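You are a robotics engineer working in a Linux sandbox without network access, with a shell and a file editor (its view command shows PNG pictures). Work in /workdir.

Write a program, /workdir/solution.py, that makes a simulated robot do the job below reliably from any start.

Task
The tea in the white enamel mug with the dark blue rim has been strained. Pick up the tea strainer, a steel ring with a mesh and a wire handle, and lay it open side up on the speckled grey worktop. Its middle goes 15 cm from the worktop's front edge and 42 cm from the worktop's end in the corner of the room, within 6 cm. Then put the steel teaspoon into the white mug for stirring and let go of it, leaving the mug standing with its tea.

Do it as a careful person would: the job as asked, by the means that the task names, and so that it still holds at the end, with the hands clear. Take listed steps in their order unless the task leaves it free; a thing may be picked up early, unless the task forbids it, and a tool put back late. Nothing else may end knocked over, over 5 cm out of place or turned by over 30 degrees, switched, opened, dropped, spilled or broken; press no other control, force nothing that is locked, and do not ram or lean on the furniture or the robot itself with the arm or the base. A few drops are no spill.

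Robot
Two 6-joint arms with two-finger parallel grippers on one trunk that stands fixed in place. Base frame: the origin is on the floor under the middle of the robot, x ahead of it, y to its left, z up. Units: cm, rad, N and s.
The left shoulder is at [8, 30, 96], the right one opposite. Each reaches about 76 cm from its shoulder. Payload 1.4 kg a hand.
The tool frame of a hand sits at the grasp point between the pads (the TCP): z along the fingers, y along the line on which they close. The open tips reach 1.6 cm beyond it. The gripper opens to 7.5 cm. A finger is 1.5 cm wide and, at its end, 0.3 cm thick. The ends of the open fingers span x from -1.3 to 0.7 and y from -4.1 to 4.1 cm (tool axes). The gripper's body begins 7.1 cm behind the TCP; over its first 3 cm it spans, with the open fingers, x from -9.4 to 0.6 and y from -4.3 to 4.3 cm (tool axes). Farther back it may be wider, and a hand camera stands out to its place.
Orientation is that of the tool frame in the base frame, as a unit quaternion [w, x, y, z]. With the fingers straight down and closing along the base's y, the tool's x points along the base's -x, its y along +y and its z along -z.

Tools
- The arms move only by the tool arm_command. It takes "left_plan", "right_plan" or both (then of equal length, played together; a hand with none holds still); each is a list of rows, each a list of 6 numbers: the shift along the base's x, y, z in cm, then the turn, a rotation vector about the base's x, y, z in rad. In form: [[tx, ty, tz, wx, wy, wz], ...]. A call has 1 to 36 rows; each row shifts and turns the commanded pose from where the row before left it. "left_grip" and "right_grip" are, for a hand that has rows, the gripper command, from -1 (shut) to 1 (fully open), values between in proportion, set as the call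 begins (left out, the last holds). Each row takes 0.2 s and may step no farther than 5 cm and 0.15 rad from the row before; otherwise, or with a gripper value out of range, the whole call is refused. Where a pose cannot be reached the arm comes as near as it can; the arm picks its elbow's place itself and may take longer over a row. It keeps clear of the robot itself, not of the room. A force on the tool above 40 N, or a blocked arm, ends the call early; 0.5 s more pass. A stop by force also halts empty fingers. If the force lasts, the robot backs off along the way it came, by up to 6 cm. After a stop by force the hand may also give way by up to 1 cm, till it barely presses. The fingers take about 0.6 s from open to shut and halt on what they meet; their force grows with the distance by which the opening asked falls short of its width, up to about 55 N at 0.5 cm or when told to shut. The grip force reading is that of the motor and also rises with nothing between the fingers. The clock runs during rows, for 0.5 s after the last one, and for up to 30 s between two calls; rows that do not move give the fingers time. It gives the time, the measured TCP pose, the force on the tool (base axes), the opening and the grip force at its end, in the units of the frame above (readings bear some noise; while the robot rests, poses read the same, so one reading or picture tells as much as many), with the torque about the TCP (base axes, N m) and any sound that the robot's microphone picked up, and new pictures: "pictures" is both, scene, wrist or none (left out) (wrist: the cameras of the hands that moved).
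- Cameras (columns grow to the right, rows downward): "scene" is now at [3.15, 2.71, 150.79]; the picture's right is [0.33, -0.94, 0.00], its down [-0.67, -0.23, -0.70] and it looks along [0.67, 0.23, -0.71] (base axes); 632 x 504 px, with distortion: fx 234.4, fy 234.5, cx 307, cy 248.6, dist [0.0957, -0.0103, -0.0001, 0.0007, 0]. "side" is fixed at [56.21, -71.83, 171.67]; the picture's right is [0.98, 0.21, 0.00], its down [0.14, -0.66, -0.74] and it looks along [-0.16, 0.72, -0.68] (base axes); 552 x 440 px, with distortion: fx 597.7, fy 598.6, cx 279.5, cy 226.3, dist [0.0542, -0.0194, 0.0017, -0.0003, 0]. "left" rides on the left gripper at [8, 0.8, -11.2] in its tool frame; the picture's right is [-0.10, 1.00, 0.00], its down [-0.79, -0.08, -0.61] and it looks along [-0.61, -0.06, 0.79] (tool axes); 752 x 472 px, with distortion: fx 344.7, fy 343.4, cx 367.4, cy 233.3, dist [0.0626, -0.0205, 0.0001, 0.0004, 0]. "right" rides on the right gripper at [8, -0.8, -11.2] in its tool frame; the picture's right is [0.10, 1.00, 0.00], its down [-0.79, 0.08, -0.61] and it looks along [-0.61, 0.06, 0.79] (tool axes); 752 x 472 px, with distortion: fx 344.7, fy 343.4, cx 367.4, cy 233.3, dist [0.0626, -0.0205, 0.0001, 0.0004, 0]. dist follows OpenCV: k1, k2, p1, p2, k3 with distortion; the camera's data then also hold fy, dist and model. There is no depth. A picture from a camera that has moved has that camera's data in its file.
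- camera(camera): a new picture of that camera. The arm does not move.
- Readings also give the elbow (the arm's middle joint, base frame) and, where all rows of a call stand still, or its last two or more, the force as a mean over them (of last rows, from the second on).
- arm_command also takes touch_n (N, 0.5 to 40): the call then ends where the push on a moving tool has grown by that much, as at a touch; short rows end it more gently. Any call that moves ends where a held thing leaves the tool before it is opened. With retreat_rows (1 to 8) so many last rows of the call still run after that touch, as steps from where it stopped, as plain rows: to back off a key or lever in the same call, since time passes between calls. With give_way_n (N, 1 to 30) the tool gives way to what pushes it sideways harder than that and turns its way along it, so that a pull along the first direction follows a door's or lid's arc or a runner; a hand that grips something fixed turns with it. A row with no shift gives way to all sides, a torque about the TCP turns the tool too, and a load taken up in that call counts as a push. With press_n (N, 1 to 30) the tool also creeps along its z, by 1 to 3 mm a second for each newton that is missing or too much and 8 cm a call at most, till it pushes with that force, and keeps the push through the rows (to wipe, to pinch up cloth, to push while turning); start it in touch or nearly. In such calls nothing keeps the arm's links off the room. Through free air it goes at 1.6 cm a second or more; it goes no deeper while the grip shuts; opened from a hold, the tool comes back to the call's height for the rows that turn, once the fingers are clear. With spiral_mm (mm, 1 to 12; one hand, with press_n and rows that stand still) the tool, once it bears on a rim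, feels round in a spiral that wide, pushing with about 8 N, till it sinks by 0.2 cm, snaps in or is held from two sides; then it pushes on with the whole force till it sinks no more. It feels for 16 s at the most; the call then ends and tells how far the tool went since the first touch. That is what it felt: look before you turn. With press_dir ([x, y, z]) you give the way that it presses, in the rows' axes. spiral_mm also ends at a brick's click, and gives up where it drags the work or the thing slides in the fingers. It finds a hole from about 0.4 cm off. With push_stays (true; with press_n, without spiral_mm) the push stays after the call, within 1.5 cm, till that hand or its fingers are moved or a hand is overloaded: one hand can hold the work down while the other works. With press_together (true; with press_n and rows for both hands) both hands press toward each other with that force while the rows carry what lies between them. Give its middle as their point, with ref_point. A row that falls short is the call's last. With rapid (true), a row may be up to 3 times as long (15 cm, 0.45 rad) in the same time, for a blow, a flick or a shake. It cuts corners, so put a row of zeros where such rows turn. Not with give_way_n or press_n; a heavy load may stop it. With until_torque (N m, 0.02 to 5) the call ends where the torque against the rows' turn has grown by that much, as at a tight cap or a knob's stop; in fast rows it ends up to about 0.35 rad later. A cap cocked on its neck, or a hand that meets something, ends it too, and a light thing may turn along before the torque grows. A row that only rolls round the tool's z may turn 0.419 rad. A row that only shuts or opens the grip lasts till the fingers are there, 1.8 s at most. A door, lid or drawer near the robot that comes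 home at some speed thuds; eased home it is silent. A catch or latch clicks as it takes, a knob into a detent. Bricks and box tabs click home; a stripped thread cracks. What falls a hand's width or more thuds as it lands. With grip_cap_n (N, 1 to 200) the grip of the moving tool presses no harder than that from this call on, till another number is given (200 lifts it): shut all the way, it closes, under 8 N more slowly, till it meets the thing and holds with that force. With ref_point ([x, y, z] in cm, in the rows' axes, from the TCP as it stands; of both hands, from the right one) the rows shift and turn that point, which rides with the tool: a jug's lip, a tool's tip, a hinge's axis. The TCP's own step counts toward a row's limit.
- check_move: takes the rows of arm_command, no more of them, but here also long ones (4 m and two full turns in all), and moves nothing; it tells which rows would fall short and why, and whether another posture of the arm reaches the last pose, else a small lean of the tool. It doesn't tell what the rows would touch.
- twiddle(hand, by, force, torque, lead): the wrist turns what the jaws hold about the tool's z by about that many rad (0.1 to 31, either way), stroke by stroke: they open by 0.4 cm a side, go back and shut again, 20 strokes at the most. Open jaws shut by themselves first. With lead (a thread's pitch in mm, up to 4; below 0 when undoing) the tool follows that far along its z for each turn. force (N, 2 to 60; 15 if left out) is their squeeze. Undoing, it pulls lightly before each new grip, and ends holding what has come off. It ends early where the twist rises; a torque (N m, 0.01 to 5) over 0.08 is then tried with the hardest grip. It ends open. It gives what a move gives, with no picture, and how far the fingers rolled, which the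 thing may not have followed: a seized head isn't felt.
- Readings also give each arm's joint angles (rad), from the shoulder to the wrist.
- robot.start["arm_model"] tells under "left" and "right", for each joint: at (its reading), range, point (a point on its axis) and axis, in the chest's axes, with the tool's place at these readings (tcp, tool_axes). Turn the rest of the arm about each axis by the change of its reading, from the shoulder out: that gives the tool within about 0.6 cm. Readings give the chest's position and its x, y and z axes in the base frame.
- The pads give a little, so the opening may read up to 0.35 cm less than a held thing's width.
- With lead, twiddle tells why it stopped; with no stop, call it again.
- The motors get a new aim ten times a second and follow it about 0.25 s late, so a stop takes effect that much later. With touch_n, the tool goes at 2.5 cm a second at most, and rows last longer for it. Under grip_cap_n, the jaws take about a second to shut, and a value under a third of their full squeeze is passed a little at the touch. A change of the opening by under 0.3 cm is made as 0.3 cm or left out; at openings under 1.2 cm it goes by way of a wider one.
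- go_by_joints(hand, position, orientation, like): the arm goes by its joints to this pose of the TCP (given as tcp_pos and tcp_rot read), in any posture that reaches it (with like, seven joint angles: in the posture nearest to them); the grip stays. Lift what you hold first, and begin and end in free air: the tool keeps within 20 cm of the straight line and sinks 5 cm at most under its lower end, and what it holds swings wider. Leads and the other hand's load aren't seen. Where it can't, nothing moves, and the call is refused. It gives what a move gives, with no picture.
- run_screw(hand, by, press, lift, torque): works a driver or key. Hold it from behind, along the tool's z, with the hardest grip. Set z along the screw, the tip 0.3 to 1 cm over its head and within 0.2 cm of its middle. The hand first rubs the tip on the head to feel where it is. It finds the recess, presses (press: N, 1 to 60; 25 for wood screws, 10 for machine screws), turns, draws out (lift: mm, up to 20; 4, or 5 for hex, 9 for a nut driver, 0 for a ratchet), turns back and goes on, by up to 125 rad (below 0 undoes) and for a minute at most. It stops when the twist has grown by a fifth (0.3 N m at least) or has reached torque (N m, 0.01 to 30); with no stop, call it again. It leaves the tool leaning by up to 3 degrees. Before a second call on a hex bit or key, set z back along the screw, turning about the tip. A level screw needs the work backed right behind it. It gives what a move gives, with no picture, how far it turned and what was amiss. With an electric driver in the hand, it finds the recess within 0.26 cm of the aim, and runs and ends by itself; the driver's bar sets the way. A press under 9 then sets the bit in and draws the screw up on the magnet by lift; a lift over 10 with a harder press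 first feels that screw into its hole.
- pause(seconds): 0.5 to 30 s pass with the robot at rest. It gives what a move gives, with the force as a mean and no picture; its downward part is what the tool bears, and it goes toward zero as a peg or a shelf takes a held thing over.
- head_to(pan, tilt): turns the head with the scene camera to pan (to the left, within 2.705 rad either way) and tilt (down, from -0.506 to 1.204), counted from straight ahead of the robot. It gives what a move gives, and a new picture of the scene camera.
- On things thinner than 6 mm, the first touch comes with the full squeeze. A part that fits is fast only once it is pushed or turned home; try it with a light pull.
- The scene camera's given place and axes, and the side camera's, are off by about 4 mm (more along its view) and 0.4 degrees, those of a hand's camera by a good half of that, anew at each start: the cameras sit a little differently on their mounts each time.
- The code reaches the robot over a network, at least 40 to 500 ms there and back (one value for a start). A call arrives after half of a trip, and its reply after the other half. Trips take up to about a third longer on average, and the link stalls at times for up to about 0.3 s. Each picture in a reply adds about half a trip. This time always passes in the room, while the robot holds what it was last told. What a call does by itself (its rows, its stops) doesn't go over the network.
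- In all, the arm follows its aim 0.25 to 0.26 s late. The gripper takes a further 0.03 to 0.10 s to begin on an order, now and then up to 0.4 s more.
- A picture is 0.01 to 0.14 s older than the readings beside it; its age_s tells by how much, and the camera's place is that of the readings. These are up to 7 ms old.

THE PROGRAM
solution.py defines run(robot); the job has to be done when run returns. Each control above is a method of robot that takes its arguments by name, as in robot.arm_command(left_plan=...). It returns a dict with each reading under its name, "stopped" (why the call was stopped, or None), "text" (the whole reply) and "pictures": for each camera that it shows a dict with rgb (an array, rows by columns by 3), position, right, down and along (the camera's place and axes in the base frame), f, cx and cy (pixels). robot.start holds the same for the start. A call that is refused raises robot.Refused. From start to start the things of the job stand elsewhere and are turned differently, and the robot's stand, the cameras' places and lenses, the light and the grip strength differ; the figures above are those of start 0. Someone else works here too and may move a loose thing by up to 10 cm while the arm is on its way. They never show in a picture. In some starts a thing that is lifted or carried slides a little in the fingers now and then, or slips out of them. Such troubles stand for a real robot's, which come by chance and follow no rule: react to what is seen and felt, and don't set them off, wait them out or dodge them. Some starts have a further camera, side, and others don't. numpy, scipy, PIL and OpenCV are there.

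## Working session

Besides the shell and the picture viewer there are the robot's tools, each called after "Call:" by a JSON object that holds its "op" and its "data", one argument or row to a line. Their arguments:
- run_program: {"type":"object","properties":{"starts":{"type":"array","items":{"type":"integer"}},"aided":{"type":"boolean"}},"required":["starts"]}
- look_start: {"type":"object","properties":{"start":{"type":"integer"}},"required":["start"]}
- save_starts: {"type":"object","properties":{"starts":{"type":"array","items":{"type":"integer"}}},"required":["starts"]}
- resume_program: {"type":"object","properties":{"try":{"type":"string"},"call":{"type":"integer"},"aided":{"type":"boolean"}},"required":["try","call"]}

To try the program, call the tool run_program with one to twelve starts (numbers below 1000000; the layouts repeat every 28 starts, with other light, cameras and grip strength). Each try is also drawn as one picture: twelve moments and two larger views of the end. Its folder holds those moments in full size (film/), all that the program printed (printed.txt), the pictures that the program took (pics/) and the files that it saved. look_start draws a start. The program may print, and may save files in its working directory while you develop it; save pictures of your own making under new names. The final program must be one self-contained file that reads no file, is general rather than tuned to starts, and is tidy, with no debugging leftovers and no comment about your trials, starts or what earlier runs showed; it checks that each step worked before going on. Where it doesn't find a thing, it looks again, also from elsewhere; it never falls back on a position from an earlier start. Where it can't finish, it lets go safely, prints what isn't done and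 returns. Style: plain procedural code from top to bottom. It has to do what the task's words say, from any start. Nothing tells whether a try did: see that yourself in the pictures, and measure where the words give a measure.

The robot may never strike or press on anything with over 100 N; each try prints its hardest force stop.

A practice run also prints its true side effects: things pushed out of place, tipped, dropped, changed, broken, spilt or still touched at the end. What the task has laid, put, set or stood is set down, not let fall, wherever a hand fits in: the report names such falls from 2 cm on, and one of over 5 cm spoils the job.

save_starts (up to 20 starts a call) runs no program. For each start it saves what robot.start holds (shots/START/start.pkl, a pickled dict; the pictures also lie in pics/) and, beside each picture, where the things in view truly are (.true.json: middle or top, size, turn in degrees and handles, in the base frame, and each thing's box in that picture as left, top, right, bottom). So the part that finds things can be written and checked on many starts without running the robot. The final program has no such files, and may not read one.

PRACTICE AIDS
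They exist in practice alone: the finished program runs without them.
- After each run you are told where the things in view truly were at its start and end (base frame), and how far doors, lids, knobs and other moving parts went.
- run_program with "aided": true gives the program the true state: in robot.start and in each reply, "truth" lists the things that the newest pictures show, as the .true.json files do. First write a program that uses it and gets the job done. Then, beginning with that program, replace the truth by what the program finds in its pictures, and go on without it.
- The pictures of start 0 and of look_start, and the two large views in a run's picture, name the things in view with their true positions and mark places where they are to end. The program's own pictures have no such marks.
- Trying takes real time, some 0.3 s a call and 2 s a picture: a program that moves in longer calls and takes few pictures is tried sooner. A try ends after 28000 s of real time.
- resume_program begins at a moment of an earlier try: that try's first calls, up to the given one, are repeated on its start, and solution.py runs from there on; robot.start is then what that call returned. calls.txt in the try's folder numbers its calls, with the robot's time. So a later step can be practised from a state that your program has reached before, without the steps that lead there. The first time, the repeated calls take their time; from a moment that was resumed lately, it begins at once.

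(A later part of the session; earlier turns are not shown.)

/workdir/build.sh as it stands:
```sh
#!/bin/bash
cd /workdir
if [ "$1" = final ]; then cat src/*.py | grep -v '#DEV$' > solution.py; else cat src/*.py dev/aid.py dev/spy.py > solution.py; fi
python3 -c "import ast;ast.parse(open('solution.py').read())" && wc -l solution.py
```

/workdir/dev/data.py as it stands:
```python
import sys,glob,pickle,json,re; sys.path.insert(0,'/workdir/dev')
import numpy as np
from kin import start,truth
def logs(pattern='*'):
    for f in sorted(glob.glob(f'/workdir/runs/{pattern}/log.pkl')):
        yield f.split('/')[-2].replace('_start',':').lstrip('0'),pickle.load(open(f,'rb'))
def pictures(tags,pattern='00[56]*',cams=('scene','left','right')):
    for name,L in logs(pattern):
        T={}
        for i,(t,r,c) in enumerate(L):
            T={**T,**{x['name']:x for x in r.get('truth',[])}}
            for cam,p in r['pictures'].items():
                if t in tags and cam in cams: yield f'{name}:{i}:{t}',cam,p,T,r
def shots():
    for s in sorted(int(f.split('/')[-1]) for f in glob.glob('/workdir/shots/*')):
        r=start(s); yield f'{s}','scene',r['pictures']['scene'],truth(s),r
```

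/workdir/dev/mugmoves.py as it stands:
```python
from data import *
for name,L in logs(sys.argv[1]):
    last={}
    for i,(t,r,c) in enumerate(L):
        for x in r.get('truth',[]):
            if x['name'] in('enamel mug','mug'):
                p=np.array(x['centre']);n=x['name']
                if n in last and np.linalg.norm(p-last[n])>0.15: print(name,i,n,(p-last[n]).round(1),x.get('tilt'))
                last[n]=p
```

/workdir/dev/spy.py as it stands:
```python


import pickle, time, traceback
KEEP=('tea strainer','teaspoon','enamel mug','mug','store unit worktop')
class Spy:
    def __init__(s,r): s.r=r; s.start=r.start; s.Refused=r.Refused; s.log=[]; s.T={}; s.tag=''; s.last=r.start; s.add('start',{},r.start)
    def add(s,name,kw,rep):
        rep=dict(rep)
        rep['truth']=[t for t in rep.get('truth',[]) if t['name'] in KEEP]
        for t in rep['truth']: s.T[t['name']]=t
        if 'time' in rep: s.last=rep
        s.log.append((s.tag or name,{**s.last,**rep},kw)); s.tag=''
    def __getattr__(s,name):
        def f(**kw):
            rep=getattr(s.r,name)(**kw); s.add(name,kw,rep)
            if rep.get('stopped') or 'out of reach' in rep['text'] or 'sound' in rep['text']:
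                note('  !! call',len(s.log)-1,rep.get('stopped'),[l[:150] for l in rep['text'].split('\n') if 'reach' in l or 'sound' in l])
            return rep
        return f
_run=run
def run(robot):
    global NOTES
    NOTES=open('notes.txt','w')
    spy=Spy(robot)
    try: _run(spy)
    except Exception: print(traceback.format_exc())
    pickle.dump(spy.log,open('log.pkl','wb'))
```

```bash
cd /workdir && cut -c1-200 runs/024_start49/notes.txt | grep -v "see \|look \|^mug" ; echo; cut -c1-200 runs/024_start53/notes.txt | grep -v "see \|look \|^mug"; cd dev; python3 mugmoves.py '024*'
```

```text
edges 0.05 30.57 0.96
strainer on mug 0.33
  strainer off [0.3 -0.3 0 0.5 -0.4 1.2]  13.46
strainer plan [left -11.6 45 0 4 1.38 1.57 4.5]
  error [0.83 1.35 -0.55]
  15 shut open 1.75 Fz 0.9 true [54 5.8 100.7] -88 8 off [0.2 0.5 0]
  16 lifted open 1.75 Fz -2.2 true [53.7 5.9 104.3] -89 8 off [0.1 0.3 -0]
  17 over open 1.73 Fz 2.9 true [52.7 20.2 97.5] -3 14 off [0.9 1.1 0.6]
  touch [0.38 0.3 0.45 0.39 0.17 0.15 0.18 0.17] [2 1.8 1 2.7 2 3.1 2.6 3.3 3.1] lag 1.1
  26 down open 1.73 Fz 3.1 true [53.3 20 93.8] -3 13 off [0.8 1.1 0.8]
  29 free open 5.02 Fz -2.9 true [53 19.3 93.4] -5 3 off [4.3 0.4 -2.6]
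strainer on worktop 0.46 [56.9 18.07] -5.85
  strainer off [-0.4 -0.9 -0.3 -0.2 3 -0.8] laid off goal 0.72
spoon on worktop 0.57 [55.32 -14.25] 98.27
spoon plan [right [0.6 0 35] [0 -16 3.4] 1.78 to 53.3 -14 -15 0 0.9 5.68]
  touch [0.67 0.65 0.22 0.03 0.02 0.01] [2.2 3 1.6 3.2 4.7 4.7 6.3] lag 0.96
  miss [-0.34 -0.53] over worktop 1.08
  error [0.53 1.6 0.8]
  53 shut open 0.4 Fz 3.9 true [56.6 -13.8 91.7] 101 18 off [0.5 0.1 -0.6]
  !! call 54 stopped in row 5 (right hand): the held thing left the tool; the commanded pose is now the measured one []
SETBACK 54 stopped in row 5 (right hand): the held thing left the tool; the commanded pose is now the measured one
  54 down open 0 Fz 0.5 true [55.4 -16 91.8] 115 178 off [-0.6 -1.9 -4.4]
  57 free open 2.2 Fz -8.7 true [55.5 -16 91.8] 116 176 off [-2.8 -0.2 -12.1]
spoon in mug 0.16
spoon in mug 0.09
spoon on worktop 0.38 [54.82 -16.49] 121.31
spoon plan [right [0.6 0 -20] [0 -8 3.4] 0.58 to 47.3 -10 -60 15 1.25 5.32]
  touch [0.31 0.54 0.46 0.18 0.02 0.08 0.01] [0.9 -3.6 1.9 2.1 2.8 4.3 2.5 5.7] lag 0.49
  miss [0.43 -0.5] over worktop 0.98
  error [0.96 1.04 0.9]
  87 shut open 0.43 Fz 1.3 true [56.1 -15.7 91.8] 115 176 off [0.9 0.6 -0.3]
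  !! call 88 stopped in row 5 (right hand): the held thing left the tool; the commanded pose is now the measured one []
SETBACK 88 stopped in row 5 (right hand): the held thing left the tool; the commanded pose is now the measured one
  88 down open 0 Fz 1.2 true [57.8 -15.5 91.8] 103 176 off [1 -0.3 -4.6]
  91 free open 2.2 Fz -7 true [57.8 -15.5 91.8] 103 176 off [0.7 -2.1 -12.3]
spoon in mug 0.1
spoon on worktop 0.4 [56.83 -15.15] 112.09
spoon plan [right [0.6 0 10] [0 -16 3.4] 2.59 to 51.3 -12 -45 15 1.07 6.84]
  touch [-0.08 0.1 0.04 0.03] [1.1 2.9 0.8 4.5 6.5] lag 0.3
  miss [0.45 -0.65] over worktop 1.18
  error [1.51 0.37 1.05]
  115 shut open 0.43 Fz -0.3 true [58.7 -15.1 91.7] 106 174 off [1.1 -0.1 -0.4]
  116 lifted open 0.43 Fz -6.5 true [58.6 -15.2 94.9] 106 171 off [0.7 -0.1 -1]
  118 over open 0.43 Fz -2.4 true [52.1 -12.5 95.4] -44 162 off [1.7 -0.7 -0.1]
  touch [0.07 0.03 0.03] [0 2.7 3.4 3.4] lag 0.01
  122 down open 0.43 Fz 3.4 true [51.9 -12.5 91.7] -44 163 off [1.6 -0.7 -0.2]
  125 free open 3.44 Fz -5.5 true [52.2 -12.3 91.8] -46 176 off [3 -0.3 -6.7]
spoon on worktop 0.44 [51.53 -12.2] -54.46
spoon plan [left [-3.8 0 40] [0 0 3.4] 0.6 1.36]
  touch [0.2 0.6 0.34 0.41 0.28 0.02 0.02] [1.3 2 1.3 2.4 1.4 1.8 6 7.1] lag 1.72
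  miss [-0.72 -0.02] over worktop -0.84
  touch [0.38 0.22 0.03 0.06] [2.5 2.5 1.5 4.6 6.6] lag 1.89
  miss [0.29 0.14] over worktop -0.83
  error [1.1 0.17 -0.91]
  157 shut open 0.7 Fz 5.1 true [51.9 -12.8 91.8] -48 175 off [0 -0.6 -0.1]
  158 lifted open 0.7 Fz -2.9 true [51.5 -12.3 93.5] -48 174 off [0.1 -0.6 -0.2]
  dip [15 66 285 0.8 1.07] hold -3.39
  !! call 159 stopped in row 6 (left hand): the held thing left the tool; the commanded pose is now the measured one []
SETBACK 159 stopped in row 6 (left hand): the held thing left the tool; the commanded pose is now the measured one
  159 down open 0 Fz -2.1 true [50.3 -9.6 91.7] -44 163 off [-1.4 -0.6 -7.4]
  162 free open 2.2 Fz -0.6 true [50.1 -10 91.8] -42 176 off [0.4 -3 -12.3]
spoon in mug 0.13
spoon on worktop 0.41 [48.84 -9.19] -46.5
spoon plan [left [-3.8 0 40] [0 0 3.4] 0.6 1.36]
  touch [0.38 0.5 0.38 0.48 0.39 0.31 0.14 0.01] [1.8 3.3 1.6 1.7 2.8 2.9 2.7 5.2 6.5] lag 1.41
  miss [-1.01 0.07] over worktop -0.86
  touch [0.47 0.23 0.02 0.04] [1.4 1.5 2.2 5.5 5.4] lag 1.65
  miss [0.19 -0.01] over worktop -0.89
  error [1.1 0.34 -0.96]
  199 shut open 0.79 Fz 4.7 true [49.8 -10.4 91.8] -43 176 off [0.9 -1.2 -0.1]
  200 lifted open 0.79 Fz -1.9 true [49.4 -9.9 93.6] -43 175 off [0.9 -1.1 -0.2]
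  dip [15 66 285 0.8 0.98] hold -3.48
  204 over open 0.79 Fz -2.4 true [51.3 4.1 107.1] 1 92 off [0.9 -0.3 -1.6] TIP [0.6 -1.5 9.9] err [0.9 -1.4 -1.4]
  205 down open 0.79 Fz 1.8 true [53.1 4.4 97.7] 0 92 off [0.9 -0.4 -1.5] TIP [2.4 -1.2 0.5] err [0.8 -1.4 -1.4]
  208 free open 2.59 Fz -3.6 true [52.9 6.8 96.8] -36 54 off [2 -0.7 -5.6] TIP [2.6 -1.4 0.5] err [2.6 -4.4 -4.5]
spoon in mug 0.43
strainer on worktop 0.25 [56.76 18.44] -7.16
  strainer off [-0.6 -0.5 -0.2 -0.5 3 -2.1] laid off goal 0.59

edges 0.04 10.71 0.44
strainer on mug 0.3
  strainer off [0.2 0 -0.2 -1.6 1.5 -4.4]  20.82
strainer plan [left -11.6 30 0 8 1.05 1.77 4.5]
  error [-0.56 0.37 -0.23]
  16 shut open 1.74 Fz 0.4 true [50 3.8 100.7] -91 8 off [-0.4 0.1 -0]
  17 lifted open 1.74 Fz -3.7 true [49.6 3.9 105.1] -91 8 off [-0.7 -0.2 0]
  18 over open 1.74 Fz 2.5 true [52.6 23.8 97] -42 3 off [0.2 0 -0.2]
  touch [0.42 0.41 0.42 0.04 -0] [1.5 1 1.7 2 2.3 4] lag 1.04
  24 down open 1.74 Fz 4 true [53.1 23.9 93.8] -41 3 off [0.2 0.1 -0.2]
  27 free open 5.06 Fz -3.5 true [53 23.9 93.4] -41 3 off [2.6 -1.4 -4.3]
strainer on worktop 0.35 [59.22 19.41] -49.42
  strainer off [3.1 0.7 -1.3 -2.1 3 -8.2] laid off goal 3
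spoon on worktop 0.5 [55.25 -8.49] -176.98
spoon plan [right [-2.8 180 35] [0 0 3.4] 1.04 to 50 -12 -180 0 3.88 7.92]
  touch [0.14 0.02 0.02 0.03 0.04] [1.7 3.1 4 3.8 5 5.6] lag 0.91
  miss [-0.6 -0.44] over worktop 0.83
  error [-0.65 0.86 0.75]
  50 shut open 0.66 Fz 1.5 true [54.7 -7.4 91.7] -175 17 off [-0.7 0.2 -0.1]
  51 lifted open 0.66 Fz 2.2 true [54.5 -7.5 94.8] -175 18 off [-0.7 0.1 -0.3]
  52 over open 0.66 Fz 1.9 true [48.5 -11.6 94.5] -176 19 off [-0.7 0.3 -0.1]
  touch [0.39 0.29 0.07 0.03] [1 0.7 1.1 2.4 2.9] lag 0.31
  57 down open 0.66 Fz 2.9 true [49.1 -11.4 91.7] -177 18 off [-0.7 0.3 -0.1]
  60 free open 3.34 Fz -2.6 true [49.1 -11.4 91.7] -177 18 off [2 0.9 -4.9]
spoon on worktop 0.45 [49.58 -11.83] -176.88
spoon plan [right [-3.8 180 25] [0 0 3.4] 0.73 3.25]
  touch [0.68 0.04 0.01 0.04] [1.9 2.2 4.4 5.2 6.6] lag 1.21
  miss [-0.37 -0.53] over worktop 0.54
  error [0.13 0.88 0.52]
  80 shut open 0.1 Fz 4.3 true [49.3 -10.2 92] -171 93 off [-0.7 0.3 -0.4]
  81 lifted open 0.1 Fz -4.5 true [49.1 -10.4 95.1] -171 93 off [-0.6 0.2 -0.6]
  dip [180 52 0 0.8 1.75] hold -4.28
  86 over open 0.1 Fz 1.2 true [55.5 3.3 106.8] -166 101 off [0.7 0.1 -1.3] TIP [0.9 -1.3 10.9] err [0.5 -1.3 -0.7]
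  87 down open 0.1 Fz 1.3 true [53.2 3.2 96.8] -165 102 off [0.7 -0.1 -1.3] TIP [-3.1 -1.8 0.8] err [-1.4 -2 -0.7]
  90 free open 2.59 Fz -2.7 true [52.9 3.1 96.8] -164 100 off [4.6 0 -2.8] TIP [-3.2 -1.4 0.7] err [3 -1.2 -2.4]
spoon in mug 0.39
strainer on worktop 0.36 [59.05 19.59] -48.39
  strainer off [2.8 0.7 -1.2 -1.8 3 -7.2] laid off goal 2.74
24:53 87 enamel mug [2.  0.1 0.1] 2
24:53 88 enamel mug [-0.2 -0.1 -0.1] 0
```

```bash
cd /workdir && ./build.sh final && grep -n '#' solution.py | grep -v -- '-----' | cut -c1-170; grep -n 'open(\|pickle\|truth\|print(' solution.py; awk 'length>120' solution.py | wc -l
```

```text
1452 solution.py
16:# The job.
19:# Sizes of the furniture and the things.
21:FREE_DEPTH = 36.0  # the arms stay out of the strip along the back wall, where the tall things and the glassware stand
23:# Mug frame: origin on the worktop under the axis, handle along +x. Balls are x, y, z, radius.
28:# Strainer frame: origin in the ring's centre, handle along -x, open side +z.
36:# Spoon frame: origin on the worktop under the middle of the lying spoon, bowl along +x.
39:SPOON_SHAPE = np.array([  # x, and there the half width, the height and the bowl's depth
45:# The hand in its tool frame: one finger as x, z, radius and the rest, with the camera on its stalk, as balls.
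58:# The grid on which obstacles are mapped, and the number of directions in which edges are looked for.
597:# How each thing is fitted to a hand's view: doubt and pivot as in fit, and the least match that counts as seen.
605:# Once a hand has been at it, the spoon may also lie on either side or upside down.
836:ANYWHERE = 20.0  # how far from its goal the strainer may be put down to be taken in a better grip
1075:SAG = 0.5  # how much lower than it reads a hand hangs
1246:    set_opening(job, hand, 0, GENTLE_GRIP)  # a hard squeeze would snap the flat handle on edge
1334:    if abs(grip[0, 1]) > 0.1:  # a handle that lies askew is eased into line, or it would be flicked away
1367:    job[hand]["error"][2, 3] *= 1.6  # in free air the hand is further off in height than when it bears on the worktop
1381:    job["looks for spoon"] = OTHER[hand]  # a second look is taken from the other side
678:def footprint(pose, balls):
699:    job["clutter"] = [(22.0, job["front"] + FREE_DEPTH - x), (7.3, footprint(mug, MUG_BALLS[1:]))]
702:        job["clutter"].append((MUG_HEIGHT * BLUE_MUG_SIZE[2], footprint(blue, MUG_BALLS)))
1169:    return [(at(pose, part[:, :3])[:, 2].max() + 1 - WORKTOP, footprint(pose, part)) for part in (balls[:3], balls[3:])]
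1174:    return [(MUG_HEIGHT + 4, footprint(job["mug"], np.array([[0, 0, 0, radius]])))]
1408:            print("Setback:", trouble)
1448:        print(f"Not done: {undone}.")
1452:        print("Not done: the hands aren't clear.")
0
```

Call:
{"op": "run_program", "data": {
  "starts": [112]
}}

```text
start 112: the program ran to its end; ended at 309 s after 127 calls; force stops 0; side effects: none; picture: runs/025_start112/film.png
truly, at the start (base frame, cm): tea strainer middle [44.7, 0.1, 100.7], turned -90.0 degrees; store unit worktop top [63.4, -8.0, 91.0], turned -90.0 degrees; teaspoon middle [58.8, -13.9, 91.7], turned -7.0 degrees; enamel mug middle [45.0, -1.7, 95.0], turned -80.0 degrees; mug middle [51.1, 29.0, 95.7], turned -90.0 degrees; marker pen middle [45.0, -50.0, 91.9], turned -20.0 degrees; folded cleaning cloth middle [48.0, -30.0, 91.3], its own corners [[39.9, -21.8, 91.1], [39.8, -22.5, 91.3], [40.3, -22.4, 91.4], [40.6, -22.1, 91.6]], 26% lying open; batch card middle [46.0, -65.0, 91.0], its own corners [[41.8, -58.9, 91.0], [42.7, -71.6, 91.0], [50.2, -71.1, 91.0], [49.3, -58.4, 91.0]], 100% lying open; kettle switch middle [60.3, 38.3, 94.8], turned to 0.0 degrees (shut 0.0, open 14.0); top store unit drawer middle [57.2, 35.7, 77.9], slid to 0.0 (shut 0.0, open 47.5); kettle middle [70.0, 40.7, 102.4], turned -90.0 degrees; labelled sachet middle [63.0, -40.0, 91.4]; kettle lid middle [70.1, 43.5, 112.5], turned to -0.0 degrees (shut 0.0, open 82.0); right store unit cupboard drawer middle [57.2, -54.1, 77.9], slid to 0.0 (shut 0.0, open 47.5); kettle base middle [70.0, 43.8, 92.1], turned -90.0 degrees
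truly, at the end (base frame, cm): tea strainer middle [47.9, 19.2, 93.4], turned -30.0 degrees; store unit worktop top [63.4, -8.0, 91.0], turned -90.0 degrees; teaspoon middle [45.4, -2.2, 97.0], turned 125.0 degrees; enamel mug middle [45.0, -1.7, 95.0], turned -80.0 degrees; marker pen middle [45.0, -50.0, 91.9], turned -20.0 degrees; folded cleaning cloth middle [48.0, -30.0, 91.3], its own corners [[39.9, -21.8, 91.1], [39.8, -22.5, 91.3], [40.3, -22.4, 91.4], [40.6, -22.1, 91.6]], 26% lying open; mug middle [51.1, 29.0, 95.7], turned -90.0 degrees; batch card middle [46.0, -65.0, 91.0], its own corners [[41.8, -58.9, 91.0], [42.7, -71.6, 91.0], [50.2, -71.1, 91.0], [49.3, -58.4, 91.0]], 100% lying open; kettle switch middle [60.3, 38.3, 94.8], turned to 0.0 degrees (shut 0.0, open 14.0); labelled sachet middle [63.0, -40.0, 91.4]
truly, parts that move: kettle switch turns from 0 (shut) to 14 (open) degrees: 0 at the start, 0 to 0 on the way, 0 at the end; top store unit drawer slides from 0 (shut) to 475 (open) mm: 0 at the start, 0 to 0 on the way, 0 at the end; kettle lid turns from 0 (shut) to 82 (open) degrees: -0 at the start, -0 to -0 on the way, -0 at the end; right store unit cupboard drawer slides from 0 (shut) to 475 (open) mm: 0 at the start, 0 to 0 on the way, 0 at the end; left store unit cupboard drawer slides from 0 (shut) to 475 (open) mm: 0 at the start, 0 to 0 on the way, 0 at the end; second store unit drawer slides from 0 (shut) to 475 (open) mm: 0 at the start, 0 to 0 on the way, 0 at the end
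Setback: the spoon isn't where it was expected
Setback: the spoon isn't where it was expected
Setback: stopped in row 5 (right hand): the held thing left the tool; the commanded pose is now the measured one
```

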